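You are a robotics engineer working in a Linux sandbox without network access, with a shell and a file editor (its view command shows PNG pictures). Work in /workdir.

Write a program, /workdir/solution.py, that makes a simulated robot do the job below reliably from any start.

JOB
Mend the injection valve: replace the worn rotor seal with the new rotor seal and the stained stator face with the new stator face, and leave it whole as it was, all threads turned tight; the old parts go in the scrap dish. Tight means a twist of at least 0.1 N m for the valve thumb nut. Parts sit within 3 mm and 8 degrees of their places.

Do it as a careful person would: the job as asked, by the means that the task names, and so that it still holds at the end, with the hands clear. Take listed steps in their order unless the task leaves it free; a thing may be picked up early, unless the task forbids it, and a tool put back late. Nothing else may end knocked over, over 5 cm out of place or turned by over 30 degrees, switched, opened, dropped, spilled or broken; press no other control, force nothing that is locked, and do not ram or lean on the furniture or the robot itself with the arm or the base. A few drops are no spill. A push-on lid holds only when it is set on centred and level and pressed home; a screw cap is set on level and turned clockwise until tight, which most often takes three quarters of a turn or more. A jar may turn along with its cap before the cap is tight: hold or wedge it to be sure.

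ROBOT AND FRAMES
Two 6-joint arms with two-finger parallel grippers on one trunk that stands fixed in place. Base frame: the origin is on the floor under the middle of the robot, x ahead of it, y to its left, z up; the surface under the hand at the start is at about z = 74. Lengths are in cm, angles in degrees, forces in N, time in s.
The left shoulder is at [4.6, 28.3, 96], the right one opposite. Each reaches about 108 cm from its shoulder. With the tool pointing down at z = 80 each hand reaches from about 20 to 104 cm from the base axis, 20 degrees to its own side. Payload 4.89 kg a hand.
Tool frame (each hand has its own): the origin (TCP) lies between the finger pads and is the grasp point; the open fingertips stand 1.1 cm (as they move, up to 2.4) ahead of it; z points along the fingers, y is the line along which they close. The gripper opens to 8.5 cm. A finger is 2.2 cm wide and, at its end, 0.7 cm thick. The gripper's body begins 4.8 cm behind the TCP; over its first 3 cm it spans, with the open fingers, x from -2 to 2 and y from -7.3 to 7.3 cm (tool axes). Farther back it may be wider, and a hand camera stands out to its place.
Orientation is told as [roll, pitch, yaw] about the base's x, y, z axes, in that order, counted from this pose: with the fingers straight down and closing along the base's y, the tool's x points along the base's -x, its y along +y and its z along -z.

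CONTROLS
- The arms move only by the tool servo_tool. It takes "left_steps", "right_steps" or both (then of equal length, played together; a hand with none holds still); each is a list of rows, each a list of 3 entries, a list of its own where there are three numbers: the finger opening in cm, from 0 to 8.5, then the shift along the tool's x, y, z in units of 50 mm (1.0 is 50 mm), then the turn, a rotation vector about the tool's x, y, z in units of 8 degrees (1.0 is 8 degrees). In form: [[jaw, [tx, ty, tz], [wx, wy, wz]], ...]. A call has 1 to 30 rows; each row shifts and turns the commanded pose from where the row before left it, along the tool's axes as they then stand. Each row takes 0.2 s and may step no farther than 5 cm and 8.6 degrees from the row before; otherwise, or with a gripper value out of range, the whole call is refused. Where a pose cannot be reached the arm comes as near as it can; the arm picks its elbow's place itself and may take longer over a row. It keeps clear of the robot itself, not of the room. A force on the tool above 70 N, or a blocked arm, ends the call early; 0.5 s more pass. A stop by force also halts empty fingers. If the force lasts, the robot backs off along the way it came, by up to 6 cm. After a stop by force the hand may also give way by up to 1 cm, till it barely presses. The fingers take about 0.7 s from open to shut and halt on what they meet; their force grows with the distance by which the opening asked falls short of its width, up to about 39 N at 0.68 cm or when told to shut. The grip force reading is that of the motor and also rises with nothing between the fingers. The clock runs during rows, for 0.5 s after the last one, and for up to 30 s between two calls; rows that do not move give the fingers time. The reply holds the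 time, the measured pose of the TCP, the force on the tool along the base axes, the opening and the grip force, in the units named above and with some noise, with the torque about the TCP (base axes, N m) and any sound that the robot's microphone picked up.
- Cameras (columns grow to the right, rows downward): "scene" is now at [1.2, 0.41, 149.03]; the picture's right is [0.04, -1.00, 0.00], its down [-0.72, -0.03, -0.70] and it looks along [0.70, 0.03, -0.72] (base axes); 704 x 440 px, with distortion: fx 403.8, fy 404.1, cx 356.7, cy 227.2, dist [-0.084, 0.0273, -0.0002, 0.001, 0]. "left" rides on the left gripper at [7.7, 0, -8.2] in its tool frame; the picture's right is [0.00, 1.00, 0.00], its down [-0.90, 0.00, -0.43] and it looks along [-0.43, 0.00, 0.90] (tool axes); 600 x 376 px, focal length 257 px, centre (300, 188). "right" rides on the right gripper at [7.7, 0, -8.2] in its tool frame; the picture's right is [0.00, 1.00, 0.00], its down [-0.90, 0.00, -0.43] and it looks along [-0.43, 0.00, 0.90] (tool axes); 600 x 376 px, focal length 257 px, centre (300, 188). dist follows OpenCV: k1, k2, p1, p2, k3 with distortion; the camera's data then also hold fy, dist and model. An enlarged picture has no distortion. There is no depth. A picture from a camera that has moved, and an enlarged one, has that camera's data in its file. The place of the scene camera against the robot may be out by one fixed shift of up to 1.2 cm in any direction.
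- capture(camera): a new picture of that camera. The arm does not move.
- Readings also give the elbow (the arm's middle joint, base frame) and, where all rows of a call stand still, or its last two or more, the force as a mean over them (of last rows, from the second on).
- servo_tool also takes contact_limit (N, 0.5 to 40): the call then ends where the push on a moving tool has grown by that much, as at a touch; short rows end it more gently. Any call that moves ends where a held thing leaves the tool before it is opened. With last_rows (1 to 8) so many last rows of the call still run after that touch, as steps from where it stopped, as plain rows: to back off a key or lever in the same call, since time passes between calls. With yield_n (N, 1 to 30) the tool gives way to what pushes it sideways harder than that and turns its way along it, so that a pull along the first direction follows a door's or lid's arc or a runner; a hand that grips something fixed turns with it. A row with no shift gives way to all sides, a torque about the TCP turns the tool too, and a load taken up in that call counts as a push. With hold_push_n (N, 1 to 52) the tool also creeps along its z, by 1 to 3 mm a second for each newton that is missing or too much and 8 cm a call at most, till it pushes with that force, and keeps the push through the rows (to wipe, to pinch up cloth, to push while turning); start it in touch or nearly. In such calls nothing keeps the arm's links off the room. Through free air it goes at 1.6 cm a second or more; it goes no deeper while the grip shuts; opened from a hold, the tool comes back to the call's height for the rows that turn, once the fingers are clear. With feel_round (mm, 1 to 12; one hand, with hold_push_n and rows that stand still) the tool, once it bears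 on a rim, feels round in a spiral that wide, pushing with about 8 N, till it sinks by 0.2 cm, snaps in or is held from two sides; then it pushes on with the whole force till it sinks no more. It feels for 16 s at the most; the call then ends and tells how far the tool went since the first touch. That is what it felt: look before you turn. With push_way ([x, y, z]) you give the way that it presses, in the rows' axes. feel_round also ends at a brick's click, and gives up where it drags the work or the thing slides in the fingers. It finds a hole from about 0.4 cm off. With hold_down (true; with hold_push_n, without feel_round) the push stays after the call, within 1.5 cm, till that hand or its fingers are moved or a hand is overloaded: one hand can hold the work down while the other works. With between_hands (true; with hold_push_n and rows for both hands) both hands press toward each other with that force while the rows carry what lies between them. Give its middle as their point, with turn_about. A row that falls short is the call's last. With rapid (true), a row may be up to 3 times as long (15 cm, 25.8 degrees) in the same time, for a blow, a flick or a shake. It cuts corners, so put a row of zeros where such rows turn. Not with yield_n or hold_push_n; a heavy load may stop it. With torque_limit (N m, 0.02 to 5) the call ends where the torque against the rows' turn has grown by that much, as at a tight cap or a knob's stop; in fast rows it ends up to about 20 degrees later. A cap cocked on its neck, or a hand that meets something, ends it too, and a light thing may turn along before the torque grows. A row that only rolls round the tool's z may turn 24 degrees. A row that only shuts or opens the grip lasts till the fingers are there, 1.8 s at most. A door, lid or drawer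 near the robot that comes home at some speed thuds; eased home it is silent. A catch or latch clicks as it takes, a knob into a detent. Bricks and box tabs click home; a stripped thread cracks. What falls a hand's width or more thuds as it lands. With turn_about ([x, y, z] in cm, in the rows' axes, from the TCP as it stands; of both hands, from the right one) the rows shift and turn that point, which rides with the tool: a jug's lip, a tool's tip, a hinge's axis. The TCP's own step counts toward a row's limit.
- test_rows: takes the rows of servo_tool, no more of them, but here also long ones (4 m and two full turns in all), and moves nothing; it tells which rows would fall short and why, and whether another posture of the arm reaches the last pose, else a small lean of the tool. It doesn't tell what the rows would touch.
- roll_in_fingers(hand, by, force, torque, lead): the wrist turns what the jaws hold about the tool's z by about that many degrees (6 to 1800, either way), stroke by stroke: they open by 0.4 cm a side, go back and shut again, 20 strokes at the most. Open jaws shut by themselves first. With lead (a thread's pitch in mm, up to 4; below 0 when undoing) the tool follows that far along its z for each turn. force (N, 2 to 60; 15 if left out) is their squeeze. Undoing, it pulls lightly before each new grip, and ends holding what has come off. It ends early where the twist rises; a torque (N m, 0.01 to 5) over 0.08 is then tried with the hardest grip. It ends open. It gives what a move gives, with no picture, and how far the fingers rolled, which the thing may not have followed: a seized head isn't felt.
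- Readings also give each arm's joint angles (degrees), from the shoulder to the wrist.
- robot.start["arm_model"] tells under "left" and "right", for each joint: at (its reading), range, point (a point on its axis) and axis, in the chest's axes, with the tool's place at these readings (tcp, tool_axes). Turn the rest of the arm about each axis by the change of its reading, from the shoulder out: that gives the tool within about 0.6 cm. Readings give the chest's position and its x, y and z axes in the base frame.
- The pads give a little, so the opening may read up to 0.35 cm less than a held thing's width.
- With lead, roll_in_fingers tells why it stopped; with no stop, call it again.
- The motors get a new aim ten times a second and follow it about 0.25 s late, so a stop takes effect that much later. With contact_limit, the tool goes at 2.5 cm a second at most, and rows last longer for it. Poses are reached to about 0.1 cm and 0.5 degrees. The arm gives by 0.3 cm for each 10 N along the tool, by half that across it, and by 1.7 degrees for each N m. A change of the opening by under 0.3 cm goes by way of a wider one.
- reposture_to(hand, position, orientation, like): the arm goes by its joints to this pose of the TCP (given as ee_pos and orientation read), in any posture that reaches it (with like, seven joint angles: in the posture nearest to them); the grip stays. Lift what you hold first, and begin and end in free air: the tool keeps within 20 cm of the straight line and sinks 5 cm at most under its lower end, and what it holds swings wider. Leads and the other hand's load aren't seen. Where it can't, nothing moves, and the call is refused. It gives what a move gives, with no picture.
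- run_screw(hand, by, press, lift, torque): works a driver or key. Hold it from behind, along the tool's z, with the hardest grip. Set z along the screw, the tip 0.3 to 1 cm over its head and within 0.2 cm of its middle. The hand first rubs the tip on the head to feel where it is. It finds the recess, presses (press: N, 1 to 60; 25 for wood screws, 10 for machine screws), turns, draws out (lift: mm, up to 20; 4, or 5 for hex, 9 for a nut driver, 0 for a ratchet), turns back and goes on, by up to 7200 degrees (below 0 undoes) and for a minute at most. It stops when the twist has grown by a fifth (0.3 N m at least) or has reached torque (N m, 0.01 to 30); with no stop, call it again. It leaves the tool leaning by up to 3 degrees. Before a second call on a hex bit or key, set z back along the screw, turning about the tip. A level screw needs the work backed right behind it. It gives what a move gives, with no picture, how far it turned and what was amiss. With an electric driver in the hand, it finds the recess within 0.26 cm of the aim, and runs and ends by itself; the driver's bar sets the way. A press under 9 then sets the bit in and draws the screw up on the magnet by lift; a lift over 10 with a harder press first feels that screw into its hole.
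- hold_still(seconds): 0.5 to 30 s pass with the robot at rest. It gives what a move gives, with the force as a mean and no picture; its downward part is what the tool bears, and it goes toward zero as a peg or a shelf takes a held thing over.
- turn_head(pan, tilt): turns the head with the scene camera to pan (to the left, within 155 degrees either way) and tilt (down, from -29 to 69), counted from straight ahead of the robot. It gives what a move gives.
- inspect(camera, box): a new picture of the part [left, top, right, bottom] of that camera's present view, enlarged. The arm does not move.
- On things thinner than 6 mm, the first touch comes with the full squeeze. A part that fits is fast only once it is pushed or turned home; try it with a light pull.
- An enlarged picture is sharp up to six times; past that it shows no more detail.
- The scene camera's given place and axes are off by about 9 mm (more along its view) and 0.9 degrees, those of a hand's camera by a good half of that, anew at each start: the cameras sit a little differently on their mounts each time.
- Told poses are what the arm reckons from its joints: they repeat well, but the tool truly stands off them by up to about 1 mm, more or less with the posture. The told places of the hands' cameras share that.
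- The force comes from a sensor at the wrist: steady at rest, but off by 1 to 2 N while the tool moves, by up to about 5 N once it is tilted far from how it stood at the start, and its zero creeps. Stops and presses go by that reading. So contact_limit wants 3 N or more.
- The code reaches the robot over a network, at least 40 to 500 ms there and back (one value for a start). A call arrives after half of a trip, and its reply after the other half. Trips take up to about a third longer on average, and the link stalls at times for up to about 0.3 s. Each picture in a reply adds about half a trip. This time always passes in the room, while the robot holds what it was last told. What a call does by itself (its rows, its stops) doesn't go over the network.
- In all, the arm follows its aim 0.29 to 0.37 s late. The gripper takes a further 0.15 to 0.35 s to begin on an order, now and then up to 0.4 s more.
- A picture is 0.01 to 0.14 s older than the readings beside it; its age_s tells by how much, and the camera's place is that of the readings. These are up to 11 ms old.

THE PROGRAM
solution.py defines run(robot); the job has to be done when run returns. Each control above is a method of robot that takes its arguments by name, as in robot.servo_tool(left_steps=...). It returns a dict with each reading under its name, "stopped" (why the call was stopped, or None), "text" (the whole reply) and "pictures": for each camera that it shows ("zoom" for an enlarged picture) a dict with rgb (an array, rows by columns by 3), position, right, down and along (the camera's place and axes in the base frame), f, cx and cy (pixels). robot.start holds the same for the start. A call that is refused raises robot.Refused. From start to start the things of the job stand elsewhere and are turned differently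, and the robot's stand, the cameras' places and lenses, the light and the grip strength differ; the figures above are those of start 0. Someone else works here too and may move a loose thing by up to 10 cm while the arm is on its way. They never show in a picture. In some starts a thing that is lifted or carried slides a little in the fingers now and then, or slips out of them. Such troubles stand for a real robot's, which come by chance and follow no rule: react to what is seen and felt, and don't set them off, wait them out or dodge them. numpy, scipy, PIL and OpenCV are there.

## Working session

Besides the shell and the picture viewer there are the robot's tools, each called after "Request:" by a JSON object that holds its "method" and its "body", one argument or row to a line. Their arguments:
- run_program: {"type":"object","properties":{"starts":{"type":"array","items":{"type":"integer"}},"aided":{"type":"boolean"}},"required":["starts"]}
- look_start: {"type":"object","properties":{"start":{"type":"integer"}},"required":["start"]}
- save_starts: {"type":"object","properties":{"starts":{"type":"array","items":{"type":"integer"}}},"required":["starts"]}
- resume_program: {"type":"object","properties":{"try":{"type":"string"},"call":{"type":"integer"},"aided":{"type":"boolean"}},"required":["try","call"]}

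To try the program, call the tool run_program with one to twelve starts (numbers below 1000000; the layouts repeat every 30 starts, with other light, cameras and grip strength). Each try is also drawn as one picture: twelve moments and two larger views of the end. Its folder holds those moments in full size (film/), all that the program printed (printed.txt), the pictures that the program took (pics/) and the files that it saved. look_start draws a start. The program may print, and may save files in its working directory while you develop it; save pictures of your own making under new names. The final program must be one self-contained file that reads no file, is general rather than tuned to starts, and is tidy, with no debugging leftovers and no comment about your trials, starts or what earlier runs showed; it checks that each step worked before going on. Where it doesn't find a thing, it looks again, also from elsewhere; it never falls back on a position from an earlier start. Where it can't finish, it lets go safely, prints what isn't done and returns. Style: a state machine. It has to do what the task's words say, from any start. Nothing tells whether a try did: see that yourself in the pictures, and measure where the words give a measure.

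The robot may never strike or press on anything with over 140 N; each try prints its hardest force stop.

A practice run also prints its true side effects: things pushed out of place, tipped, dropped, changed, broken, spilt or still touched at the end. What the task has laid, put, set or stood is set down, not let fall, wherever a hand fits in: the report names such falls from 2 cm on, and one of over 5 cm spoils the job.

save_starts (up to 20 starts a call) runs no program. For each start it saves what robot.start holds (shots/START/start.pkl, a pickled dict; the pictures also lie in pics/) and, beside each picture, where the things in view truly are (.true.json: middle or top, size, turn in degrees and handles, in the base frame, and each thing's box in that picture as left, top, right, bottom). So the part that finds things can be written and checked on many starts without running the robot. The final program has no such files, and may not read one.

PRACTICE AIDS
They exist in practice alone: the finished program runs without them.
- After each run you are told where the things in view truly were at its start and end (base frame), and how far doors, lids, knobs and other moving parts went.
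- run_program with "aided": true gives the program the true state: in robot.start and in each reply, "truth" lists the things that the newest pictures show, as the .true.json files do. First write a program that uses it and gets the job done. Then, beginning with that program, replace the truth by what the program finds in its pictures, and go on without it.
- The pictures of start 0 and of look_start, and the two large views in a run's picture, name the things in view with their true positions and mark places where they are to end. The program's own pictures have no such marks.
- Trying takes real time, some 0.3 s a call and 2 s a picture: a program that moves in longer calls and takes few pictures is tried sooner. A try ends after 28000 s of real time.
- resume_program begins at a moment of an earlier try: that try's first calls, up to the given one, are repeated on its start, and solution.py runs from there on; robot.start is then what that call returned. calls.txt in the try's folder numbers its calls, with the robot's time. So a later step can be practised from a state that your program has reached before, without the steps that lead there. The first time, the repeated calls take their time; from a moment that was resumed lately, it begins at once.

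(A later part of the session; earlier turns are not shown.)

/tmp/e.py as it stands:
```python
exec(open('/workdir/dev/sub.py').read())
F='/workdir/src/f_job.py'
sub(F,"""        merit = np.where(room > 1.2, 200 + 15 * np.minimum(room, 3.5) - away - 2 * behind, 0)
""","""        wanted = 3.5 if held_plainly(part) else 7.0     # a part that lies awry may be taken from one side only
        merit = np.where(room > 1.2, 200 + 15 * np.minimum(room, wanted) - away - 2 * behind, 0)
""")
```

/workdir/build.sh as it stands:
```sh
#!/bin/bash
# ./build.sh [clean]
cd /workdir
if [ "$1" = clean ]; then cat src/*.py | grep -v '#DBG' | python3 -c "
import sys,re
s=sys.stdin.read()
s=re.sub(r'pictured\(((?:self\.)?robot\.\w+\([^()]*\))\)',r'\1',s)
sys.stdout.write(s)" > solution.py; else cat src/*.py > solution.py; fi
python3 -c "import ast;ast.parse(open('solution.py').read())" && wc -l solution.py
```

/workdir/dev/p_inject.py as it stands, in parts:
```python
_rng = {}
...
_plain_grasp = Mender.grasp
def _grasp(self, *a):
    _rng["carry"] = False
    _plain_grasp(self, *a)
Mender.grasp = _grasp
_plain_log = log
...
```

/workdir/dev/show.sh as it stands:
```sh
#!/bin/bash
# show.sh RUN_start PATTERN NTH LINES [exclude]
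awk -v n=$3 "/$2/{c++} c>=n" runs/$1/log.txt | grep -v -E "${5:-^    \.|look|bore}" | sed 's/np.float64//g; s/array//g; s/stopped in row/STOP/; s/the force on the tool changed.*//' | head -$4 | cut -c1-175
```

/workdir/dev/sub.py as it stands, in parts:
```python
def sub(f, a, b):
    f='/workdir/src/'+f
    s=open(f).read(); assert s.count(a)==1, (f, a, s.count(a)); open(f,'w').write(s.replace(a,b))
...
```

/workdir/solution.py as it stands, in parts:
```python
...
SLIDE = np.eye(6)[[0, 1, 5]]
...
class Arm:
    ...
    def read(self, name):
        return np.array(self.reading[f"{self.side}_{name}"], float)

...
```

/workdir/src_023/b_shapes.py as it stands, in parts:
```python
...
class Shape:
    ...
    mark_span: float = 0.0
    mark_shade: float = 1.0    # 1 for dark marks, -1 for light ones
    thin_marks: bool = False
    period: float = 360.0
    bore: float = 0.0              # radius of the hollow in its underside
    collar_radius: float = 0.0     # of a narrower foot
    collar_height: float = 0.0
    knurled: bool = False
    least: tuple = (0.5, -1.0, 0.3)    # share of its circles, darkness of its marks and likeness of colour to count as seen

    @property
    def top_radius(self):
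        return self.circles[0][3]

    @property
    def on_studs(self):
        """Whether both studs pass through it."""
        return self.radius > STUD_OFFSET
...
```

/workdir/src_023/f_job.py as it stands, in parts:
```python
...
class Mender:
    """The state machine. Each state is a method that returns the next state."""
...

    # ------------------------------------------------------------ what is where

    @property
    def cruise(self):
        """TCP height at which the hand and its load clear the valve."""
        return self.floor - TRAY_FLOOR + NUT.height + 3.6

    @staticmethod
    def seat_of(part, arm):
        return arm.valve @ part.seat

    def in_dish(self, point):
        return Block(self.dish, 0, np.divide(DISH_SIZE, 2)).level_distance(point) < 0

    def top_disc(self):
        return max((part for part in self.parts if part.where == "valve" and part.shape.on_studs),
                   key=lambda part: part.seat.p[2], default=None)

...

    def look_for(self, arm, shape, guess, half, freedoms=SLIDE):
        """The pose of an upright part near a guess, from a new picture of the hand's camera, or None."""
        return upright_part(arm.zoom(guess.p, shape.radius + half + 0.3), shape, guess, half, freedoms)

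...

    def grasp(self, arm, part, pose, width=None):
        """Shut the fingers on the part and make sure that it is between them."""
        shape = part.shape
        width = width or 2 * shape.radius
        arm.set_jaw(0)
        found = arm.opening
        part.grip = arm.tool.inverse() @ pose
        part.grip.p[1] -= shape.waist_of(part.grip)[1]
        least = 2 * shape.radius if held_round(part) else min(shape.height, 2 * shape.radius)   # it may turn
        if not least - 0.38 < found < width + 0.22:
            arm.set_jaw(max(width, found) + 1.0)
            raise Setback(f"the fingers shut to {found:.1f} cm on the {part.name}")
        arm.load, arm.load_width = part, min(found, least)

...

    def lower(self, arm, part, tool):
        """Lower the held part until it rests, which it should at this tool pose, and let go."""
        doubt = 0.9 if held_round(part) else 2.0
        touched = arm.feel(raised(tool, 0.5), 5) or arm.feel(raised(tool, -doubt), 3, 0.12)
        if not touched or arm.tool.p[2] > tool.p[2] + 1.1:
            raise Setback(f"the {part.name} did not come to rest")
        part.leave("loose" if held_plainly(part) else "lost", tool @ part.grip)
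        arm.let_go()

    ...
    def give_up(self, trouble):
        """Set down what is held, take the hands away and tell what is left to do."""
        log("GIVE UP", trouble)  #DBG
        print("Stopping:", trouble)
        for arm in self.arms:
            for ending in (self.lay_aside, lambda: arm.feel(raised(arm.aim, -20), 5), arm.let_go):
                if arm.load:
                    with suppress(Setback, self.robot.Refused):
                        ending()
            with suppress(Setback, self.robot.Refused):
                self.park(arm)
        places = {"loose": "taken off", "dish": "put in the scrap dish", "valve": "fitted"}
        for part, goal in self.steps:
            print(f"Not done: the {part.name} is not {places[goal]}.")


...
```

```bash
cd /workdir; sed -i "s#F='/workdir/src/f_job.py'#F='f_job.py'#" /tmp/e.py; python3 /tmp/e.py; grep -n "wanted" src/f_job.py; ./build.sh clean; awk 'length>120{print FILENAME": "FNR": "length}' solution.py; grep -n -E "log\(|log_grip|pictured|trace\(|_LOG|DBG" solution.py; python3 -m pyflakes solution.py 2>&1 | head; python3 - <<'EOF'
import ast,re
s=open('/workdir/solution.py').read()
t=ast.parse(s)
names=[]
for n in ast.walk(t):
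    if isinstance(n,(ast.FunctionDef,ast.ClassDef)): names.append(n.name)
for n in t.body:
    if isinstance(n,ast.Assign):
        for x in ast.walk(n.targets[0]):
            if isinstance(x,ast.Name): names.append(x.id)
    if isinstance(n,(ast.Import,ast.ImportFrom)):
        names+= [a.asname or a.name for a in n.names]
for nm in names:
    if len(re.findall(r'\b'+nm+r'\b',s))<2: print('unused',nm)
for f in ast.walk(t):
    if isinstance(f,ast.FunctionDef):
        used={x.id for x in ast.walk(f) if isinstance(x,ast.Name) and isinstance(x.ctx,ast.Load)}
        for a in f.args.args:
            if a.arg not in used and a.arg!='self': print('unused arg',f.name,a.arg)
            if a.arg=='self' and 'self' not in used: print('no self',f.name)
        for x in ast.walk(f):
            if isinstance(x,ast.Name) and isinstance(x.ctx,ast.Store) and x.id not in used and x.id!='_': print('unused var',f.name,x.id)
attrs={x.attr for x in ast.walk(t) if isinstance(x,ast.Attribute) and isinstance(x.ctx,ast.Store)}
loads={x.attr for x in ast.walk(t) if isinstance(x,ast.Attribute) and isinstance(x.ctx,ast.Load)}
print('attrs never read',attrs-loads)
EOF
```

```text
548:        wanted = 3.5 if held_plainly(part) else 7.0     # a part that lies awry may be taken from one side only
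549:        merit = np.where(room > 1.2, 200 + 15 * np.minimum(room, wanted) - away - 2 * behind, 0)
1954 solution.py
solution.py: 97: 124
263:    logs = np.log(image + 2)
279:    tone = tones(image) - [0, 0, np.log(np.median(blue[:, 1]) if len(blue) > 200 else 90.0)]
345:    light = shape.mark_shade * np.log(view.colours(points).mean(2) + 5)
467:    light = np.log(view.colours(pose.place(radii[:, None, None] * heading(np.arange(0, 360, 15.0)))).mean(2) + 5)
python3.13: No module named pyflakes
unused __matmul__
no self look_for
no self grasp
no self lower
attrs never read {'remedy'}
```

```bash
cd /workdir; cat > /tmp/e.py <<'EOF'
exec(open('/workdir/dev/sub.py').read())
F='f_job.py'
sub('b_shapes.py',"""    least: tuple = (0.5, -1.0, 0.3)    # share of its circles, darkness of its marks and likeness of colour to count as seen
""","""    least: tuple = (0.5, -1.0, 0.3)    # to count as seen: share of circles, darkness of marks, likeness of colour
""")
sub(F,"""    def look_for(self, arm, shape, guess, half, freedoms=SLIDE):
""","""    @staticmethod
    def look_for(arm, shape, guess, half, freedoms=SLIDE):
""")
sub(F,"""    def grasp(self, arm, part, pose, width=None):
""","""    @staticmethod
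    def grasp(arm, part, pose, width=None):
""")
sub(F,"""    def lower(self, arm, part, tool):
""","""    @staticmethod
    def lower(arm, part, tool):
""")
sub(F,"""                    with suppress(Setback, self.robot.Refused):
                        ending()
            with suppress(Setback, self.robot.Refused):
""","""                    with suppress(Exception):
                        ending()
            with suppress(Exception):
""")
EOF
python3 /tmp/e.py
python3 - <<'EOF'
s=open('/workdir/dev/p_inject.py').read()
s=s.replace('''def _grasp(self, *a):
    _rng["carry"] = False
    _plain_grasp(self, *a)
Mender.grasp = _grasp''','''def _grasp(*a):
    _rng["carry"] = False
    _plain_grasp(*a)
Mender.grasp = staticmethod(_grasp)''')
open('/workdir/dev/p_inject.py','w').write(s)
EOF
./build.sh; cat dev/p_inject.py >> solution.py; python3 -c "import solution"
```

```text
2003 solution.py
```

Request:
{"method": "run_program", "body": {
  "starts": [71,95,96,97,98,99,100,101,102,103,104],
  "aided": true
}}

```text
start 71: the program ran to its end; ended at 1292 s after 807 calls; force stops 0; side effects: iv seal old was dropped, not set down; picture: runs/025_start71/film.png
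truly, at the start (base frame, cm): new rotor seal middle [66.7, 13.1, 75.2], turned 5.0 degrees; new stator face middle [53.8, -0.5, 75.6], turned 120.0 degrees; valve stator middle [66.5, 0.0, 84.5], turned -90.0 degrees; valve thumb nut middle [66.5, 2.1, 86.4], turned -90.0 degrees; valve thumb nut middle [66.5, -2.1, 86.4], turned -90.0 degrees; stained stator face middle [66.5, 0.0, 82.6], turned -90.0 degrees; scrap dish top [71.0, -19.5, 75.0], turned -90.0 degrees; scrap dish middle [71.0, -19.5, 75.8], turned -90.0 degrees; valve body middle [66.5, 0.0, 80.7], turned -90.0 degrees; valve kit tray middle [63.5, 0.0, 74.5], turned -90.0 degrees
truly, at the end (base frame, cm): new rotor seal middle [66.4, 0.0, 82.2], turned -90.0 degrees; new stator face middle [66.4, 0.0, 82.6], turned 90.0 degrees; valve stator middle [66.4, 0.0, 84.5], turned -90.0 degrees; valve thumb nut middle [66.4, 2.1, 86.4], turned -73.0 degrees; valve thumb nut middle [66.5, -2.1, 86.4], turned -82.0 degrees; worn rotor seal middle [67.3, -14.0, 75.6], turned -171.0 degrees; stained stator face middle [70.9, -21.0, 76.0], turned -127.0 degrees; scrap dish top [71.0, -19.5, 75.0], turned -90.0 degrees
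Setback: the worn rotor seal was dropped on purpose
Setback: the new rotor seal was dropped on purpose
Setback: the new rotor seal is not where it was
Setback: the stator was dropped on purpose
Setback: the first thumb nut was dropped on purpose
Setback: the second thumb nut was dropped on purpose
The valve is mended.

start 95: the program ran to its end; ended at 912 s after 558 calls; force stops 0; side effects: none; picture: runs/025_start95/film.png
truly, at the start (base frame, cm): new rotor seal middle [55.9, 13.3, 75.2], turned 80.0 degrees; new stator face middle [71.8, 23.5, 75.6], turned 138.0 degrees; valve stator middle [71.5, 10.0, 84.5], turned -90.0 degrees; valve thumb nut middle [71.5, 12.1, 86.4], turned -90.0 degrees; valve thumb nut middle [71.5, 7.9, 86.4], turned -90.0 degrees; stained stator face middle [71.5, 10.0, 82.6], turned -90.0 degrees; scrap dish top [76.0, -9.5, 75.0], turned -90.0 degrees; scrap dish middle [76.0, -9.5, 75.8], turned -90.0 degrees; valve body middle [71.5, 10.0, 80.7], turned -90.0 degrees; valve kit tray middle [68.5, 10.0, 74.5], turned -90.0 degrees
truly, at the end (base frame, cm): new stator face middle [71.5, 10.1, 82.6], turned 90.0 degrees; valve stator middle [71.5, 10.1, 84.5], turned -90.0 degrees; valve thumb nut middle [71.5, 12.1, 86.4], turned 116.0 degrees; valve thumb nut middle [71.5, 7.9, 86.4], turned 98.0 degrees; worn rotor seal middle [76.1, -5.5, 75.6], turned -83.0 degrees; stained stator face middle [76.1, -10.9, 76.0], turned -128.0 degrees; scrap dish top [76.0, -9.5, 75.0], turned -90.0 degrees
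Setback: the second thumb nut was dropped on purpose
The valve is mended.

start 96: the program ran to its end; ended at 899 s after 583 calls; force stops 0; side effects: none; picture: runs/025_start96/film.png
truly, at the start (base frame, cm): new rotor seal middle [70.4, 25.5, 75.2], turned 71.0 degrees; new stator face middle [63.2, 31.6, 75.6], turned -138.0 degrees; valve stator middle [71.5, 5.0, 84.5], turned -90.0 degrees; valve thumb nut middle [71.5, 7.1, 86.4], turned -90.0 degrees; valve thumb nut middle [71.5, 2.9, 86.4], turned -90.0 degrees; stained stator face middle [71.5, 5.0, 82.6], turned -90.0 degrees; scrap dish top [76.0, -14.5, 75.0], turned -90.0 degrees; scrap dish middle [76.0, -14.5, 75.8], turned -90.0 degrees; valve body middle [71.5, 5.0, 80.7], turned -90.0 degrees; valve kit tray middle [68.5, 5.0, 74.5], turned -90.0 degrees
truly, at the end (base frame, cm): new stator face middle [71.5, 5.0, 82.6], turned -90.0 degrees; valve stator middle [71.5, 5.1, 84.5], turned -90.0 degrees; valve thumb nut middle [71.5, 7.1, 86.4], turned 120.0 degrees; valve thumb nut middle [71.5, 2.9, 86.4], turned 115.0 degrees; worn rotor seal middle [76.0, -10.6, 75.6], turned -83.0 degrees; stained stator face middle [76.0, -16.0, 76.0], turned -127.0 degrees; scrap dish top [76.0, -14.5, 75.0], turned -90.0 degrees
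Setback: the stator was dropped on purpose
Setback: the new rotor seal was dropped on purpose
The valve is mended.

start 97: the program ran to its end; ended at 1187 s after 719 calls; force stops 0; side effects: none; picture: runs/025_start97/film.png
truly, at the start (base frame, cm): new rotor seal middle [61.2, -10.9, 75.2], turned -173.0 degrees; new stator face middle [72.0, 5.4, 75.6], turned -12.0 degrees; valve stator middle [71.5, -10.0, 84.5], turned -90.0 degrees; valve thumb nut middle [71.5, -7.9, 86.4], turned -90.0 degrees; valve thumb nut middle [71.5, -12.1, 86.4], turned -90.0 degrees; stained stator face middle [71.5, -10.0, 82.6], turned -90.0 degrees; scrap dish top [76.0, -29.5, 75.0], turned -90.0 degrees; scrap dish middle [76.0, -29.5, 75.8], turned -90.0 degrees; valve body middle [71.5, -10.0, 80.7], turned -90.0 degrees
truly, at the end (base frame, cm): new rotor seal middle [71.5, -10.0, 82.2], turned -90.0 degrees; new stator face middle [71.6, -9.9, 82.6], turned -91.0 degrees; valve stator middle [71.6, -9.9, 84.5], turned -90.0 degrees; valve thumb nut middle [71.5, -7.8, 86.4], turned 116.0 degrees; valve thumb nut middle [71.5, -12.0, 86.4], turned 4.0 degrees; worn rotor seal middle [76.2, -25.4, 75.6], turned -98.0 degrees; stained stator face middle [76.1, -30.8, 76.0], turned -53.0 degrees; scrap dish top [76.0, -29.4, 75.0], turned -90.0 degrees
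Setback: the second thumb nut was dropped on purpose
Setback: the worn rotor seal was dropped on purpose
Setback: the stator was dropped on purpose
Setback: the second thumb nut was dropped on purpose
The valve is mended.

start 98: the program ran to its end; ended at 2372 s after 1544 calls; force stops 0; side effects: iv seal old was dropped, not set down; picture: runs/025_start98/film.png
truly, at the start (base frame, cm): new rotor seal middle [75.8, -5.5, 75.2], turned 4.0 degrees; new stator face middle [57.9, 19.7, 75.6], turned 57.0 degrees; valve stator middle [66.5, -5.0, 84.5], turned -90.0 degrees; valve thumb nut middle [66.5, -2.9, 86.4], turned -90.0 degrees; valve thumb nut middle [66.5, -7.1, 86.4], turned -90.0 degrees; stained stator face middle [66.5, -5.0, 82.6], turned -90.0 degrees; scrap dish top [71.0, -24.5, 75.0], turned -90.0 degrees; valve body middle [66.5, -5.0, 80.7], turned -90.0 degrees; valve kit tray middle [63.5, -5.0, 74.5], turned -90.0 degrees; scrap dish middle [71.0, -24.5, 75.8], turned -90.0 degrees; injection valve leaflet middle [91.6, -4.3, 87.3], turned -91.0 degrees
truly, at the end (base frame, cm): new rotor seal middle [71.1, -20.5, 75.6], turned -78.0 degrees; new stator face middle [57.9, 19.7, 75.6], turned 57.0 degrees; valve stator middle [66.2, 9.4, 75.5], turned -82.0 degrees; valve thumb nut middle [56.5, -4.9, 75.5], turned 119.0 degrees; valve thumb nut middle [56.6, -10.0, 75.5], turned 122.0 degrees; worn rotor seal middle [71.1, -25.0, 77.6], turned -180.0 degrees; stained stator face middle [71.0, -25.9, 76.0], turned -128.0 degrees; scrap dish top [71.0, -24.5, 75.0], turned -90.0 degrees; scrap dish middle [71.0, -24.5, 75.8], turned -90.0 degrees
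Setback: the worn rotor seal was dropped on purpose
Setback: the fingers shut to 0.0 cm on the worn rotor seal
Setback: the fingers shut to 0.0 cm on the worn rotor seal
Setback: the worn rotor seal is not seen anywhere
Setback: the worn rotor seal is not seen anywhere
Setback: the worn rotor seal is not seen anywhere
Setback: the fingers have no room round the new rotor seal
Setback: the fingers have no room round the new rotor seal
Setback: the fingers have no room round the new rotor seal
Setback: the fingers have no room round the new rotor seal
Setback: the new rotor seal is not seen anywhere
Setback: the fingers have no room round the new rotor seal
Stopping: the fingers have no room round the new rotor seal
Not done: the new rotor seal is not fitted.
Not done: the new stator face is not fitted.
Not done: the stator is not fitted.
Not done: the first thumb nut is not fitted.
Not done: the second thumb nut is not fitted.

start 99: the program ran to its end; ended at 1121 s after 696 calls; force stops 0; side effects: iv face old was dropped, not set down; picture: runs/025_start99/film.png
truly, at the start (base frame, cm): new rotor seal middle [51.1, 16.1, 75.2], turned -152.0 degrees; new stator face middle [61.1, 12.0, 75.6], turned 66.0 degrees; valve stator middle [66.5, -10.0, 84.5], turned -90.0 degrees; valve thumb nut middle [66.5, -7.9, 86.4], turned -90.0 degrees; valve thumb nut middle [66.5, -12.1, 86.4], turned -90.0 degrees; stained stator face middle [66.5, -10.0, 82.6], turned -90.0 degrees; scrap dish top [71.0, -29.5, 75.0], turned -90.0 degrees; scrap dish middle [71.0, -29.5, 75.8], turned -90.0 degrees; valve body middle [66.5, -10.0, 80.7], turned -90.0 degrees; injection valve leaflet middle [91.5, -12.2, 87.3], turned -91.0 degrees; valve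 kit tray middle [63.5, -10.0, 74.5], turned -90.0 degrees
truly, at the end (base frame, cm): new rotor seal middle [66.5, -9.9, 82.2], turned -90.0 degrees; new stator face middle [66.5, -9.9, 82.6], turned 90.0 degrees; valve stator middle [66.5, -9.9, 84.5], turned -90.0 degrees; valve thumb nut middle [66.5, -7.8, 86.4], turned 115.0 degrees; valve thumb nut middle [66.5, -12.0, 86.4], turned -160.0 degrees; worn rotor seal middle [71.0, -33.5, 75.6], turned 75.0 degrees; stained stator face middle [73.0, -29.1, 76.0], turned -57.0 degrees; scrap dish top [71.0, -29.4, 75.0], turned -90.0 degrees; scrap dish middle [71.0, -29.4, 75.8], turned -90.0 degrees
Setback: the second thumb nut was dropped on purpose
Setback: the second thumb nut slipped out
Setback: the stained stator face was dropped on purpose
Setback: the stator was dropped on purpose
The valve is mended.

start 100: the program ran to its end; ended at 1207 s after 733 calls; force stops 0; side effects: none; picture: runs/025_start100/film.png
truly, at the start (base frame, cm): new rotor seal middle [64.4, 17.4, 75.2], turned -11.0 degrees; new stator face middle [79.9, 25.5, 75.6], turned 103.0 degrees; valve stator middle [81.5, 5.0, 84.5], turned -90.0 degrees; valve thumb nut middle [81.5, 7.1, 86.4], turned -90.0 degrees; valve thumb nut middle [81.5, 2.9, 86.4], turned -90.0 degrees; stained stator face middle [81.5, 5.0, 82.6], turned -90.0 degrees; scrap dish top [86.0, -14.5, 75.0], turned -90.0 degrees; scrap dish middle [86.0, -14.5, 75.8], turned -90.0 degrees
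truly, at the end (base frame, cm): new rotor seal middle [81.5, 5.1, 82.2], turned 150.0 degrees; new stator face middle [81.6, 5.1, 82.6], turned -90.0 degrees; valve stator middle [81.6, 5.1, 84.5], turned -90.0 degrees; valve thumb nut middle [81.5, 7.1, 86.4], turned -118.0 degrees; valve thumb nut middle [81.5, 2.9, 86.4], turned 115.0 degrees; worn rotor seal middle [86.1, -10.5, 75.6], turned -90.0 degrees; stained stator face middle [86.1, -15.9, 76.0], turned -128.0 degrees; scrap dish top [86.0, -14.5, 75.0], turned -90.0 degrees
Setback: the new rotor seal was dropped on purpose
Setback: the new stator face was dropped on purpose
Setback: the first thumb nut was dropped on purpose
Setback: the second thumb nut was dropped on purpose
The valve is mended.

start 101: the program ran to its end; ended at 1174 s after 685 calls; force stops 0; side effects: none; picture: runs/025_start101/film.png
truly, at the start (base frame, cm): new rotor seal middle [66.7, 13.1, 75.2], turned 5.0 degrees; new stator face middle [53.8, -0.5, 75.6], turned 120.0 degrees; valve stator middle [66.5, 0.0, 84.5], turned -90.0 degrees; valve thumb nut middle [66.5, 2.1, 86.4], turned -90.0 degrees; valve thumb nut middle [66.5, -2.1, 86.4], turned -90.0 degrees; stained stator face middle [66.5, 0.0, 82.6], turned -90.0 degrees; scrap dish top [71.0, -19.5, 75.0], turned -90.0 degrees; scrap dish middle [71.0, -19.5, 75.8], turned -90.0 degrees; valve body middle [66.5, 0.0, 80.7], turned -90.0 degrees; valve kit tray middle [63.5, 0.0, 74.5], turned -90.0 degrees
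truly, at the end (base frame, cm): new rotor seal middle [66.5, 0.0, 82.2], turned -89.0 degrees; new stator face middle [66.5, 0.1, 82.6], turned 90.0 degrees; valve stator middle [66.6, 0.0, 84.5], turned -90.0 degrees; valve thumb nut middle [66.5, 2.1, 86.4], turned 111.0 degrees; valve thumb nut middle [66.5, -2.1, 86.4], turned 116.0 degrees; worn rotor seal middle [71.1, -15.5, 75.6], turned -90.0 degrees; stained stator face middle [71.1, -21.0, 76.0], turned -56.0 degrees; scrap dish top [71.0, -19.5, 75.0], turned -90.0 degrees
Setback: the first thumb nut was dropped on purpose
Setback: the new rotor seal was dropped on purpose
Setback: the stator was dropped on purpose
Setback: the second thumb nut was dropped on purpose
The valve is mended.

start 102: the program ran to its end; ended at 1469 s after 838 calls; force stops 0; side effects: none; picture: runs/025_start102/film.png
truly, at the start (base frame, cm): new rotor seal middle [75.3, -2.2, 75.2], turned -115.0 degrees; new stator face middle [53.2, 2.4, 75.6], turned -104.0 degrees; valve stator middle [66.5, -5.0, 84.5], turned -90.0 degrees; valve thumb nut middle [66.5, -2.9, 86.4], turned -90.0 degrees; valve thumb nut middle [66.5, -7.1, 86.4], turned -90.0 degrees; stained stator face middle [66.5, -5.0, 82.6], turned -90.0 degrees; scrap dish top [71.0, -24.5, 75.0], turned -90.0 degrees; valve body middle [66.5, -5.0, 80.7], turned -90.0 degrees; valve kit tray middle [63.5, -5.0, 74.5], turned -90.0 degrees; scrap dish middle [71.0, -24.5, 75.8], turned -90.0 degrees
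truly, at the end (base frame, cm): new stator face middle [66.5, -5.0, 82.6], turned 91.0 degrees; valve stator middle [66.5, -5.0, 84.5], turned -89.0 degrees; valve thumb nut middle [66.5, -2.9, 86.4], turned 117.0 degrees; valve thumb nut middle [66.5, -7.1, 86.4], turned 110.0 degrees; worn rotor seal middle [71.0, -20.6, 75.6], turned -99.0 degrees; stained stator face middle [71.1, -25.9, 76.0], turned -128.0 degrees; scrap dish top [71.0, -24.5, 75.0], turned -90.0 degrees
Setback: the first thumb nut was dropped on purpose
Setback: the second thumb nut was dropped on purpose
Setback: the stained stator face was dropped on purpose
Setback: the worn rotor seal was dropped on purpose
Setback: the new rotor seal was dropped on purpose
Setback: the new stator face was dropped on purpose
Setback: the stator is not where it was
Setback: the stator was dropped on purpose
The valve is mended.

start 103: the program ran to its end; ended at 1459 s after 761 calls; force stops 0; side effects: none; picture: runs/025_start103/film.png
truly, at the start (base frame, cm): new rotor seal middle [66.3, 28.7, 75.2], turned 132.0 degrees; new stator face middle [63.2, 19.2, 75.6], turned -9.0 degrees; valve stator middle [71.5, 5.0, 84.5], turned -90.0 degrees; valve thumb nut middle [71.5, 7.1, 86.4], turned -90.0 degrees; valve thumb nut middle [71.5, 2.9, 86.4], turned -90.0 degrees; stained stator face middle [71.5, 5.0, 82.6], turned -90.0 degrees; scrap dish top [76.0, -14.5, 75.0], turned -90.0 degrees; scrap dish middle [76.0, -14.5, 75.8], turned -90.0 degrees; valve body middle [71.5, 5.0, 80.7], turned -90.0 degrees; valve kit tray middle [68.5, 5.0, 74.5], turned -90.0 degrees
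truly, at the end (base frame, cm): new stator face middle [71.5, 5.0, 82.6], turned -90.0 degrees; valve stator middle [71.4, 5.0, 84.5], turned -90.0 degrees; valve thumb nut middle [71.5, 7.1, 86.4], turned -134.0 degrees; valve thumb nut middle [71.5, 2.9, 86.4], turned 148.0 degrees; worn rotor seal middle [76.1, -10.6, 75.6], turned -90.0 degrees; stained stator face middle [76.0, -16.0, 76.0], turned 30.0 degrees; scrap dish top [76.0, -14.5, 75.0], turned -90.0 degrees
Setback: the second thumb nut was dropped on purpose
Setback: the stained stator face was dropped on purpose
Setback: the stator was dropped on purpose
Setback: the first thumb nut is not where it was
The valve is mended.

start 104: the program ran to its end; ended at 1133 s after 631 calls; force stops 0; side effects: none; picture: runs/025_start104/film.png
truly, at the start (base frame, cm): new rotor seal middle [75.2, 13.5, 75.2], turned 123.0 degrees; new stator face middle [64.5, 15.1, 75.6], turned 62.0 degrees; valve stator middle [76.5, -10.0, 84.5], turned -90.0 degrees; valve thumb nut middle [76.5, -7.9, 86.4], turned -90.0 degrees; valve thumb nut middle [76.5, -12.1, 86.4], turned -90.0 degrees; stained stator face middle [76.5, -10.0, 82.6], turned -90.0 degrees; scrap dish top [81.0, -29.5, 75.0], turned -90.0 degrees; scrap dish middle [81.0, -29.5, 75.8], turned -90.0 degrees; valve body middle [76.5, -10.0, 80.7], turned -90.0 degrees; valve kit tray middle [73.5, -10.0, 74.5], turned -90.0 degrees
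truly, at the end (base frame, cm): new rotor seal middle [76.5, -9.9, 82.2], turned -88.0 degrees; new stator face middle [76.5, -9.9, 82.6], turned -90.0 degrees; valve stator middle [76.5, -9.9, 84.5], turned -90.0 degrees; valve thumb nut middle [76.5, -7.9, 86.4], turned 113.0 degrees; valve thumb nut middle [76.5, -12.1, 86.4], turned -102.0 degrees; worn rotor seal middle [81.1, -25.6, 75.6], turned 99.0 degrees; stained stator face middle [81.0, -30.9, 76.0], turned -128.0 degrees; scrap dish top [81.0, -29.5, 75.0], turned -90.0 degrees
Setback: the stator was dropped on purpose
Setback: the new rotor seal was dropped on purpose
Setback: the new stator face was dropped on purpose
The valve is mended.
```

```bash
cd /workdir; grep -n "leads" runs/025_start98/log.txt | head -2 | sed 's/np.float64//g; s/array//g' | cut -c1-300; dev/show.sh 025_start98 "INJECT worn" 1 260 "^    \.|bore|  look" | cut -c1-150
```

```text
73:  leads new stator face [(1.93, ([58.4, 19.5])), (0.79, ([80.2, 19. ])), (0.7, ([58.9, 31.6])), (0.69, ([71.2, 31.3])), (0.85, ([ 79.7, -34. ])), (0.71, ([ 51.9, -41.2])), (0.69, ([ 43.2, -19.9])), (0.67, ([ 42.8, -29.9]))]
74:  leads new rotor seal [(0.77, ([81.4, -2.2])), (0.68, ([81.2, -9.7])), (0.62, ([ 81. , -16.2])), (0.41, ([ 80.8, -18.9])), (0.73, ([81.4, -2.2])), (0.7, ([81.1, -9.8])), (0.6, ([ 80.9, -16.2])), (0.46, ([ 80.7, -22.8]))]
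INJECT worn rotor seal discard [  4.5 -19.6  92.9]
SETBACK the worn rotor seal was dropped on purpose
STATE search worn rotor seal right
      TRUE worn rotor seal [71.1, -25.0, 77.6] -180.0 0
  leads worn rotor seal [(0.95, ([ 62.4, -11.2])), (0.95, ([71.1,  0.9])), (0.94, ([ 70.8, -11.1])), (0.83, ([63. ,  0.9])), (0.94, ([ 71. , -11.1])),
  lie [ 62.85 -11.9   77.46] [0.1  0.99 0.07] rating 0.52
  lie [70.38  1.4  76.82] [ 0.01 -0.98 -0.21] rating 0.43
  leads worn rotor seal [(0.94, ([70.8,  0.8])), (0.92, ([ 62.3, -11.4])), (0.88, ([62.5,  0.9])), (0.84, ([70.9, -3.8]))]
  lie [71.54 -7.51 77.69] [-1.   -0.03  0.04] rating 0.45
  lie [ 75.1  -26.21  76.27] [-1.   -0.   -0.08] rating 0.14
  leads worn rotor seal [(0.99, ([ 62.6, -11.2])), (0.88, ([ 71. , -10.8])), (0.77, ([71. , -6.1])), (0.77, ([62.7, -1.2]))]
  lie [61.8   0.67 76.99] [0.98 0.   0.21] rating 0.46
  lie [71.58 -4.98 77.29] [-0.98  0.02  0.21] rating 0.61
  leads worn rotor seal [(0.93, ([ 62.3, -11.6])), (0.91, ([ 65.8, -11.6])), (0.86, ([72.1,  2.5])), (0.85, ([75.2, 33.5]))]
  lie [ 69.39 -13.05  76.04] [-0.   -0.98 -0.21] rating 0.75
STATE found worn rotor seal right
STATE pick_up worn rotor seal right
  awkward -0.18 -90 18 [4.2 2.8]
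SETBACK the fingers shut to 0.0 cm on the worn rotor seal
STATE next_step worn rotor seal right
STATE approach worn rotor seal right
  lie [ 71.38 -10.43  77.8 ] [-1.   -0.04 -0.  ] rating 0.40
STATE search worn rotor seal right
  leads worn rotor seal [(0.95, ([ 71. , -11.1])), (0.95, ([ 62.6, -11.2])), (0.95, ([71.1,  0.9])), (0.83, ([63. ,  0.9])), (0.94, ([ 71. , -11.1])),
  lie [ 70.52 -12.97  75.91] [-0.04 -0.98 -0.18] rating 0.46
  lie [ 62.87 -11.9   77.43] [0.11 0.99 0.07] rating 0.52
  leads worn rotor seal [(0.97, ([ 62.1, -11.4])), (0.92, ([70.8,  0.9])), (0.91, ([62.5,  1. ])), (0.87, ([71. , -4.4]))]
  lie [70.62  1.56 76.62] [ 0.   -0.96 -0.27] rating 0.47
  lie [62.63 -2.2  77.9 ] [-0.78  0.55 -0.3 ] rating 0.47
  leads worn rotor seal [(0.95, ([ 62.6, -11.2])), (0.84, ([ 70.8, -11. ])), (0.82, ([71.2, -5.9])), (0.8, ([58.9, 16.2]))]
  lie [72.72 -5.62 82.61] [-0.98 -0.03  0.2 ] rating 0.59
  lie [58.15 16.24 75.95] [ 0.1  -0.95 -0.3 ] rating 0.23
  leads worn rotor seal [(0.94, ([ 62.1, -11.4])), (0.94, ([ 65.8, -11.6])), (0.88, ([62.1,  1. ])), (0.87, ([75.3, 33.4]))]
  lie [ 62.74 -12.99  75.94] [-0.08 -0.98 -0.18] rating 0.76
STATE found worn rotor seal right
STATE pick_up worn rotor seal right
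  awkward -0.07 -95 0 [4.2 2.8]
SETBACK the fingers shut to 0.0 cm on the worn rotor seal
STATE next_step worn rotor seal right
STATE approach worn rotor seal right
      TRUE valve thumb nut [56.6, -10.0, 75.5] 122.0 0
  lie [ 63.25 -11.21  77.27] [ 0.97  0.09 -0.22] rating 0.53
STATE search worn rotor seal right
  leads worn rotor seal [(0.95, ([ 72. , -10.6])), (0.94, ([71.2,  1.5])), (0.87, ([ 63.7, -11.3])), (0.83, ([63. ,  0.7])), (0.97, ([ 72. , -10.6])),
  lie [72.11 -6.24 76.79] [-1.   -0.05  0.06] rating 0.49
  lie [71.97 -2.77 77.1 ] [-0.97 -0.11  0.21] rating 0.45
  leads worn rotor seal [(0.96, ([ 63.4, -11.5])), (0.96, ([62.3,  1. ])), (0.94, ([70.9,  1.6])), (0.77, ([ 78.7, -12.6]))]
  lie [ 63.84 -11.73  76.54] [-0.09  1.    0.01] rating 0.53
  lie [62.2   0.62 76.67] [ 1.    0.06 -0.08] rating 0.51
  leads worn rotor seal [(0.95, ([ 63.1, -11. ])), (0.87, ([ 72. , -10.3])), (0.81, ([59.5, 16.3])), (0.77, ([62.5,  1.3]))]
  lie [57.98 16.26 75.96] [ 0.08 -0.95 -0.3 ] rating 0.25
  lie [ 80.69 -16.33  76.47] [ 0.98 -0.04 -0.17] rating 0.37
  leads worn rotor seal [(0.97, ([ 63.3, -11.6])), (0.93, ([62.5,  1. ])), (0.9, ([75.2, 33.7])), (0.86, ([72.2,  2.5]))]
  lie [72.13 30.16 75.8 ] [ 0.01  0.98 -0.2 ] rating 0.04
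  leads worn rotor seal [(0.92, ([ 63.8, -11.2])), (0.9, ([ 72.2, -46. ])), (0.84, ([ 72.5, -14.9])), (0.75, ([ 74.8, -46.7]))]
  lie [ 69.85 -40.88  75.32] [ 0.05 -0.98 -0.2 ] rating 0.26
  lie [ 70.33 -12.96  77.07] [ 0.05 -0.92 -0.38] rating 0.32
  leads worn rotor seal [(1.0, ([74.8, 33.2])), (0.96, ([ 63.1, -11.6])), (0.95, ([71.1,  1.4])), (0.83, ([64.4, 29.6]))]
  lie [67.47 30.38 76.76] [ 0.03 -0.94  0.33] rating 0.03
  lie [ 76.16 -41.23  76.32] [ 0.03 -0.97 -0.24] rating 0.31
  lie [64.01 -5.67 82.25] [-0.9  -0.28  0.32] rating 0.42
SETBACK the worn rotor seal is not seen anywhere
STATE next_step worn rotor seal right
STATE approach worn rotor seal right
STATE search worn rotor seal right
  leads worn rotor seal [(0.95, ([ 71.8, -10.6])), (0.93, ([71.2,  1.6])), (0.87, ([ 63.8, -11.5])), (0.83, ([63.,  1.])), (0.97, ([ 72. , -10.6])), (
  lie [71.85 -5.93 77.41] [ 0.95  0.02 -0.31] rating 0.51
  lie [70.7   2.09 76.53] [ 0.07 -0.96 -0.27] rating 0.45
  leads worn rotor seal [(0.97, ([70.9,  1.6])), (0.95, ([ 63.3, -11.6])), (0.94, ([62.3,  1.2])), (0.81, ([ 79.1, -12.3]))]
  lie [ 63.23 -11.1   76.94] [ 0.96  0.09 -0.25] rating 0.54
  lie [62.93 -2.53 77.84] [-0.8   0.49 -0.33] rating 0.49
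  leads worn rotor seal [(0.9, ([ 63.3, -11.7])), (0.86, ([ 72. , -10.3])), (0.77, ([81.4,  1.1])), (0.77, ([62.5,  1.2]))]
  lie [ 80.72 -16.5   76.64] [ 0.98  0.01 -0.21] rating 0.39
  lie [84.17 -2.7  76.3 ] [ 0.91 -0.2   0.36] rating 0.57
  leads worn rotor seal [(0.96, ([ 63.3, -11.6])), (0.92, ([75.5, 33.7])), (0.91, ([62.5,  1.2])), (0.89, ([ 66.2, -11.5]))]
  lie [71.86 30.89 75.32] [ 0.02  0.99 -0.15] rating 0.06
  lie [ 63.88 -13.07  75.97] [-0.01 -0.98 -0.2 ] rating 0.66
  leads worn rotor seal [(0.96, ([ 72. , -46.1])), (0.9, ([ 63.8, -11.3])), (0.81, ([ 72.6, -15. ])), (0.79, ([ 77.2, -46.7]))]
  lie [ 71.82 -40.89  75.32] [ 0.04 -0.98 -0.2 ] rating 0.26
  lie [ 70.75 -12.91  76.84] [ 0.1  -0.91 -0.4 ] rating 0.37
  leads worn rotor seal [(1.0, ([71.2,  0.9])), (0.96, ([ 63.7, -11.5])), (0.94, ([74.6, 33.1])), (0.88, ([66. , 39.6]))]
  lie [69.41 38.85 75.28] [-0.97 -0.24  0.08] rating -0.29
  lie [ 76.67 -41.27  76.26] [ 0.01 -0.97 -0.25] rating 0.30
  lie [64.48 -6.69 82.45] [-0.87 -0.4   0.3 ] rating 0.43
SETBACK the worn rotor seal is not seen anywhere
STATE next_step worn rotor seal right
STATE approach worn rotor seal right
STATE search worn rotor seal right
  leads worn rotor seal [(0.95, ([ 71.8, -10.6])), (0.94, ([71.2,  1.5])), (0.86, ([ 63.7, -11.3])), (0.83, ([63.,  1.])), (0.95, ([ 72. , -10.6])), (
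  lie [71.83 -5.96 77.44] [ 0.95 -0.02 -0.32] rating 0.50
  lie [72.06 -3.18 77.32] [-0.98 -0.08  0.18] rating 0.47
  leads worn rotor seal [(0.98, ([ 63.3, -11.5])), (0.93, ([70.9,  1.6])), (0.87, ([62.3,  1. ])), (0.81, ([ 78.9, -12.6]))]
  lie [ 63.25 -11.1   76.98] [ 0.96  0.09 -0.25] rating 0.56
  lie [62.29  0.65 76.59] [ 0.95  0.08 -0.29] rating 0.49
  leads worn rotor seal [(0.95, ([ 63.3, -11.2])), (0.87, ([ 72. , -10.4])), (0.8, ([58.9, 16.2])), (0.73, ([62.8, -2.3]))]
  lie [ 80.7  -16.25  76.67] [ 0.98 -0.02 -0.18] rating 0.39
  lie [57.81 16.24 75.97] [ 0.05 -0.95 -0.32] rating 0.21
  leads worn rotor seal [(0.96, ([ 63.8, -11.6])), (0.88, ([62.8,  0.6])), (0.86, ([71.9,  2.5])), (0.82, ([75.3, 33.5]))]
  lie [71.62 29.58 75.34] [-0.1  -0.99  0.12] rating 0.05
  lie [62.17 -5.2  77.6 ] [0.96 0.05 0.26] rating 0.69
  leads worn rotor seal [(0.93, ([ 71.9, -46.4])), (0.93, ([ 63.8, -11.2])), (0.8, ([ 72.5, -15. ])), (0.78, ([ 78.3, -47.3]))]
  lie [ 72.07 -40.82  75.35] [ 0.03 -0.97 -0.22] rating 0.24
  lie [ 69.43 -13.02  77.03] [-0.02 -0.93 -0.36] rating 0.25
  leads worn rotor seal [(0.96, ([71.2,  0.9])), (0.93, ([ 63.7, -11.3])), (0.92, ([74.6, 33.1])), (0.86, ([64.5, 29.6]))]
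  lie [60.79 30.69 75.28] [0.01 1.   0.06] rating 0.04
  lie [ 77.18 -41.42  75.56] [ 0.13 -0.97 -0.21] rating 0.11
  lie [64.01 -5.58 82.36] [-0.91 -0.27  0.31] rating 0.44
SETBACK the worn rotor seal is not seen anywhere
STATE next_step worn rotor seal right
STATE approach worn rotor seal right
STATE search worn rotor seal right
  leads worn rotor seal [(0.96, ([ 72. , -10.6])), (0.93, ([71.2,  1.5])), (0.87, ([ 63.7, -11.3])), (0.82, ([63. ,  0.7])), (0.96, ([ 72. , -10.6])),
  lie [71.85 -6.05 77.42] [ 0.95 -0.03 -0.32] rating 0.53
  lie [72.07 -3.21 77.29] [-0.98 -0.08  0.2 ] rating 0.47
  leads worn rotor seal [(0.94, ([ 63.4, -11.5])), (0.93, ([62.1,  1. ])), (0.92, ([70.9,  1.5])), (0.83, ([71.5, -3.4]))]
  lie [ 63.29 -11.14  77.11] [ 0.96  0.08 -0.26] rating 0.51
  lie [62.86  1.31 76.91] [-0.04  0.98  0.19] rating 0.50
  leads worn rotor seal [(0.89, ([ 63.7, -11.2])), (0.86, ([ 71.9, -11. ])), (0.77, ([71.7, -5.8])), (0.73, ([63. ,  1.1]))]
  lie [70.92 -3.56 77.69] [ 0.91  0.33 -0.24] rating 0.62
  lie [75.87 -5.53 75.29] [-0.   -0.02  1.  ] rating 1.11
STATE found worn rotor seal right
STATE pick_up worn rotor seal right
  awkward 1.2 -195 0 [4.2 2.8]
STATE deliver worn rotor seal right
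STATE discard worn rotor seal right
      TRUE new rotor seal [71.1, -24.6, 91.0] -157.0 0
  dish [(([ 71.1, -24.6,  76.6]), 89.6)] was [ 71.1 -24.6  76.6]
  space 1.1991948338872618
      TRUE new rotor seal [71.1, -20.5, 75.6] -78.0 0
  dish [(([ 71.2, -24.6,  76.6]), 89.6)] was [ 71.1 -24.6  76.6]
STATE next_step worn rotor seal right
STATE approach worn rotor seal right
  lie [ 71.25 -20.58  75.69] [-0.02  0.04  1.  ] rating 1.09
STATE found worn rotor seal right
  dish [(([ 71.1, -24.6,  76.6]), 89.5)] was [ 71.2 -24.6  76.6]
STATE next_step worn rotor seal right
STATE approach new rotor seal right
STATE search new rotor seal right
  leads new rotor seal [(0.39, ([ 80.8, -17.8])), (0.33, ([ 80.9, -14.4])), (0.32, ([81.5, 10.8])), (0.31, ([81.4, -1.8])), (0.38, ([ 81. , -26.2])), 
  leads new rotor seal [(0.51, ([ 81.3, -10.8])), (0.49, ([ 80.4, -22.3])), (0.45, ([ 80.3, -26. ])), (0.42, ([ 70.9, -29.4]))]
  leads new rotor seal [(0.53, ([ 81.2, -19.6])), (0.5, ([ 81.3, -14.1])), (0.4, ([ 81.2, -23.8])), (0.39, ([ 81.1, -16.8]))]
  leads new rotor seal [(0.51, ([ 81.3, -15.8])), (0.46, ([81.5, 10.9])), (0.42, ([81.4,  0.7])), (0.41, ([ 80. , -32.1]))]
  leads new rotor seal [(0.71, ([ 81.3, -16.8])), (0.64, ([81.4, -4.1])), (0.61, ([ 81.2, -24.2])), (0.51, ([ 81.2, -20.2]))]
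STATE found new rotor seal right
STATE pick_up new rotor seal right
  room 1.6 -3.82 0
  room 0.9 -3.86 0
  room 0.9 -3.86 0
SETBACK the fingers have no room round the new rotor seal
STATE next_step new rotor seal right
STATE approach new rotor seal right
  lie [ 85.76 -16.64  75.97] [ 0.98 -0.02 -0.18] rating 0.43
STATE search new rotor seal right
  leads new rotor seal [(0.38, ([ 80.8, -17.8])), (0.34, ([ 80.9, -14.4])), (0.31, ([81.5, 10.8])), (0.3, ([81.4, -1.8])), (0.4, ([ 81.2, -26.2])), (0
  leads new rotor seal [(0.45, ([ 80.5, -22.1])), (0.44, ([ 81.3, -10.4])), (0.43, ([ 80.3, -26.7])), (0.39, ([81.6, 15.1]))]
  leads new rotor seal [(0.6, ([ 81.2, -20.3])), (0.52, ([ 81.3, -13.3])), (0.44, ([ 81.3, -16.7])), (0.41, ([ 81.2, -23.7]))]
  leads new rotor seal [(0.57, ([81.5, 11.3])), (0.52, ([ 81.3, -15.7])), (0.46, ([81.5,  8.3])), (0.42, ([81.6, 15.7]))]
  leads new rotor seal [(0.75, ([ 81.3, -16.7])), (0.68, ([81.4, -4.2])), (0.56, ([ 81.2, -20.7])), (0.54, ([ 81.2, -24.2]))]
STATE found new rotor seal right
STATE pick_up new rotor seal right
  room 1.6 -3.8 0
  room 0.9 -3.85 0
  room 0.9 -3.85 0
SETBACK the fingers have no room round the new rotor seal
STATE next_step new rotor seal right
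STATE approach new rotor seal right
  lie [ 88.84 -14.49  75.26] [ 1.   -0.02 -0.07] rating 0.40
STATE search new rotor seal right
  leads new rotor seal [(0.37, ([ 80.8, -17.8])), (0.33, ([ 80.9, -14.4])), (0.33, ([81.5, 10.8])), (0.3, ([81.4, -1.8])), (0.39, ([ 81.2, -26.2])), (
  leads new rotor seal [(0.46, ([ 81.1, -22.4])), (0.44, ([ 80.2, -25.9])), (0.41, ([ 81.3, -10.4])), (0.39, ([ 77.1, -39.9]))]
  leads new rotor seal [(0.56, ([ 81.2, -20.3])), (0.46, ([ 81.2, -23.8])), (0.45, ([ 81.3, -14.1])), (0.44, ([ 81.3, -17.5]))]
  leads new rotor seal [(0.59, ([ 81.3, -16.1])), (0.54, ([81.5, 11.3])), (0.49, ([81.6, 16. ])), (0.44, ([81.4,  0.7]))]
  leads new rotor seal [(0.74, ([ 81.3, -16.9])), (0.7, ([81.4, -4.2])), (0.56, ([ 81.2, -21.1])), (0.52, ([ 81.2, -24.2]))]
STATE found new rotor seal right
STATE pick_up new rotor seal right
  room 1.6 -3.83 0
  room 0.9 -3.87 0
  room 0.9 -3.87 0
SETBACK the fingers have no room round the new rotor seal
STATE next_step new rotor seal right
STATE approach new rotor seal right
  lie [ 85.76 -16.66  75.97] [ 0.98  0.02 -0.17] rating 0.41
STATE search new rotor seal right
  leads new rotor seal [(0.38, ([ 81. , -17.6])), (0.33, ([ 80.9, -14.4])), (0.3, ([81.5, 10.8])), (0.3, ([81.4, -1.8])), (0.39, ([ 81.2, -26.2])), (0
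  leads new rotor seal [(0.5, ([ 81.2, -22.7])), (0.45, ([ 81.2, -10.2])), (0.44, ([ 80.2, -26. ])), (0.44, ([ 80.3, -32.5]))]
  leads new rotor seal [(0.52, ([ 81.3, -14.8])), (0.51, ([ 81.2, -21.4])), (0.44, ([ 81.3, -18.6])), (0.43, ([ 81.3, -12. ]))]
  leads new rotor seal [(0.56, ([81.5, 11.2])), (0.53, ([ 81. , -14.6])), (0.46, ([81.5,  8.4])), (0.45, ([81.6, 15.7]))]
  leads new rotor seal [(0.73, ([ 81.3, -16.9])), (0.64, ([81.4, -4.2])), (0.6, ([ 81.2, -24.2])), (0.58, ([ 81.2, -19.9]))]
STATE found new rotor seal right
STATE pick_up new rotor seal right
  room 1.6 -3.8 0
  room 0.9 -3.84 0
  room 0.9 -3.84 0
SETBACK the fingers have no room round the new rotor seal
STATE next_step new rotor seal right
STATE approach new rotor seal right
  lie [ 88.82 -14.56  75.29] [ 1.   -0.01 -0.06] rating 0.43
STATE search new rotor seal right
  leads new rotor seal [(0.38, ([ 80.8, -17.8])), (0.32, ([ 80.9, -14.4])), (0.31, ([81.5, 10.8])), (0.3, ([81.4, -1.8])), (0.39, ([ 81.2, -26.2])), (
  leads new rotor seal [(0.45, ([ 80.3, -26.2])), (0.43, ([ 81.2, -22.8])), (0.41, ([ 67.8, -39.8])), (0.38, ([ 81.3, -10.4]))]
  leads new rotor seal [(0.54, ([ 81.2, -20.2])), (0.51, ([ 81.3, -13. ])), (0.43, ([ 81.3, -15.8])), (0.42, ([ 81.2, -23.7]))]
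  leads new rotor seal [(0.51, ([ 80.5, -14.6])), (0.48, ([81.5, 11.3])), (0.45, ([81.6, 16.1])), (0.43, ([81.5,  8.4]))]
  leads new rotor seal [(0.67, ([ 81.3, -16.9])), (0.64, ([81.4, -4.3])), (0.58, ([ 81.2, -22.7])), (0.5, ([ 81.2, -19.9]))]
  leads new rotor seal [(0.94, ([ 81. , -17.8])), (0.61, ([ 81.1, -21.4])), (0.46, ([81.6, 14.4])), (0.43, ([ 80.9, -24.1]))]
  lie [ 83.32 -16.37  75.3 ] [-0.97  0.17 -0.15] rating 0.26
  lie [82.77 -6.68 75.98] [-0.96 -0.27  0.11] rating 0.50
  lie [ 81.94 -19.87  76.22] [-1.   0.   0.1] rating 0.37
  lie [ 81.95 -17.25  77.46] [-1.    0.05 -0.03] rating 0.43
  lie [82.78 14.37 75.64] [-0.98  0.14  0.11] rating 0.47
  lie [82.82 14.3  75.75] [-0.99  0.14  0.09] rating 0.46
  lie [65.55 -3.38 82.2 ] [ 0.77 -0.64  0.07] rating 0.25
SETBACK the new rotor seal is not seen anywhere
STATE next_step new rotor seal right
STATE approach new rotor seal right
STATE search new rotor seal right
  leads new rotor seal [(0.38, ([ 81. , -17.6])), (0.32, ([ 80.9, -14.4])), (0.32, ([81.5, 10.8])), (0.31, ([81.4, -1.8])), (0.39, ([ 81.2, -26.2])), 
  leads new rotor seal [(0.48, ([ 81.1, -22.5])), (0.43, ([ 80.2, -26. ])), (0.43, ([ 81.1, -10.5])), (0.4, ([ 80.4, -33.3]))]
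  leads new rotor seal [(0.56, ([ 81.3, -18.9])), (0.52, ([ 81.2, -21.7])), (0.5, ([ 81.3, -12.6])), (0.44, ([ 81.3, -15.4]))]
  leads new rotor seal [(0.59, ([ 80.6, -14. ])), (0.54, ([81.5, 11.1])), (0.44, ([81.5,  8.3])), (0.43, ([81.6, 15.5]))]
  leads new rotor seal [(0.71, ([ 81.3, -17.1])), (0.6, ([81.4, -4.3])), (0.48, ([ 81.2, -20.3])), (0.47, ([ 81.2, -24.4]))]
STATE found new rotor seal right
STATE pick_up new rotor seal right
  room 1.6 -3.8 0
  room 0.9 -3.85 0
  room 0.9 -3.85 0
SETBACK the fingers have no room round the new rotor seal
GIVE UP the fingers have no room round the new rotor seal
```

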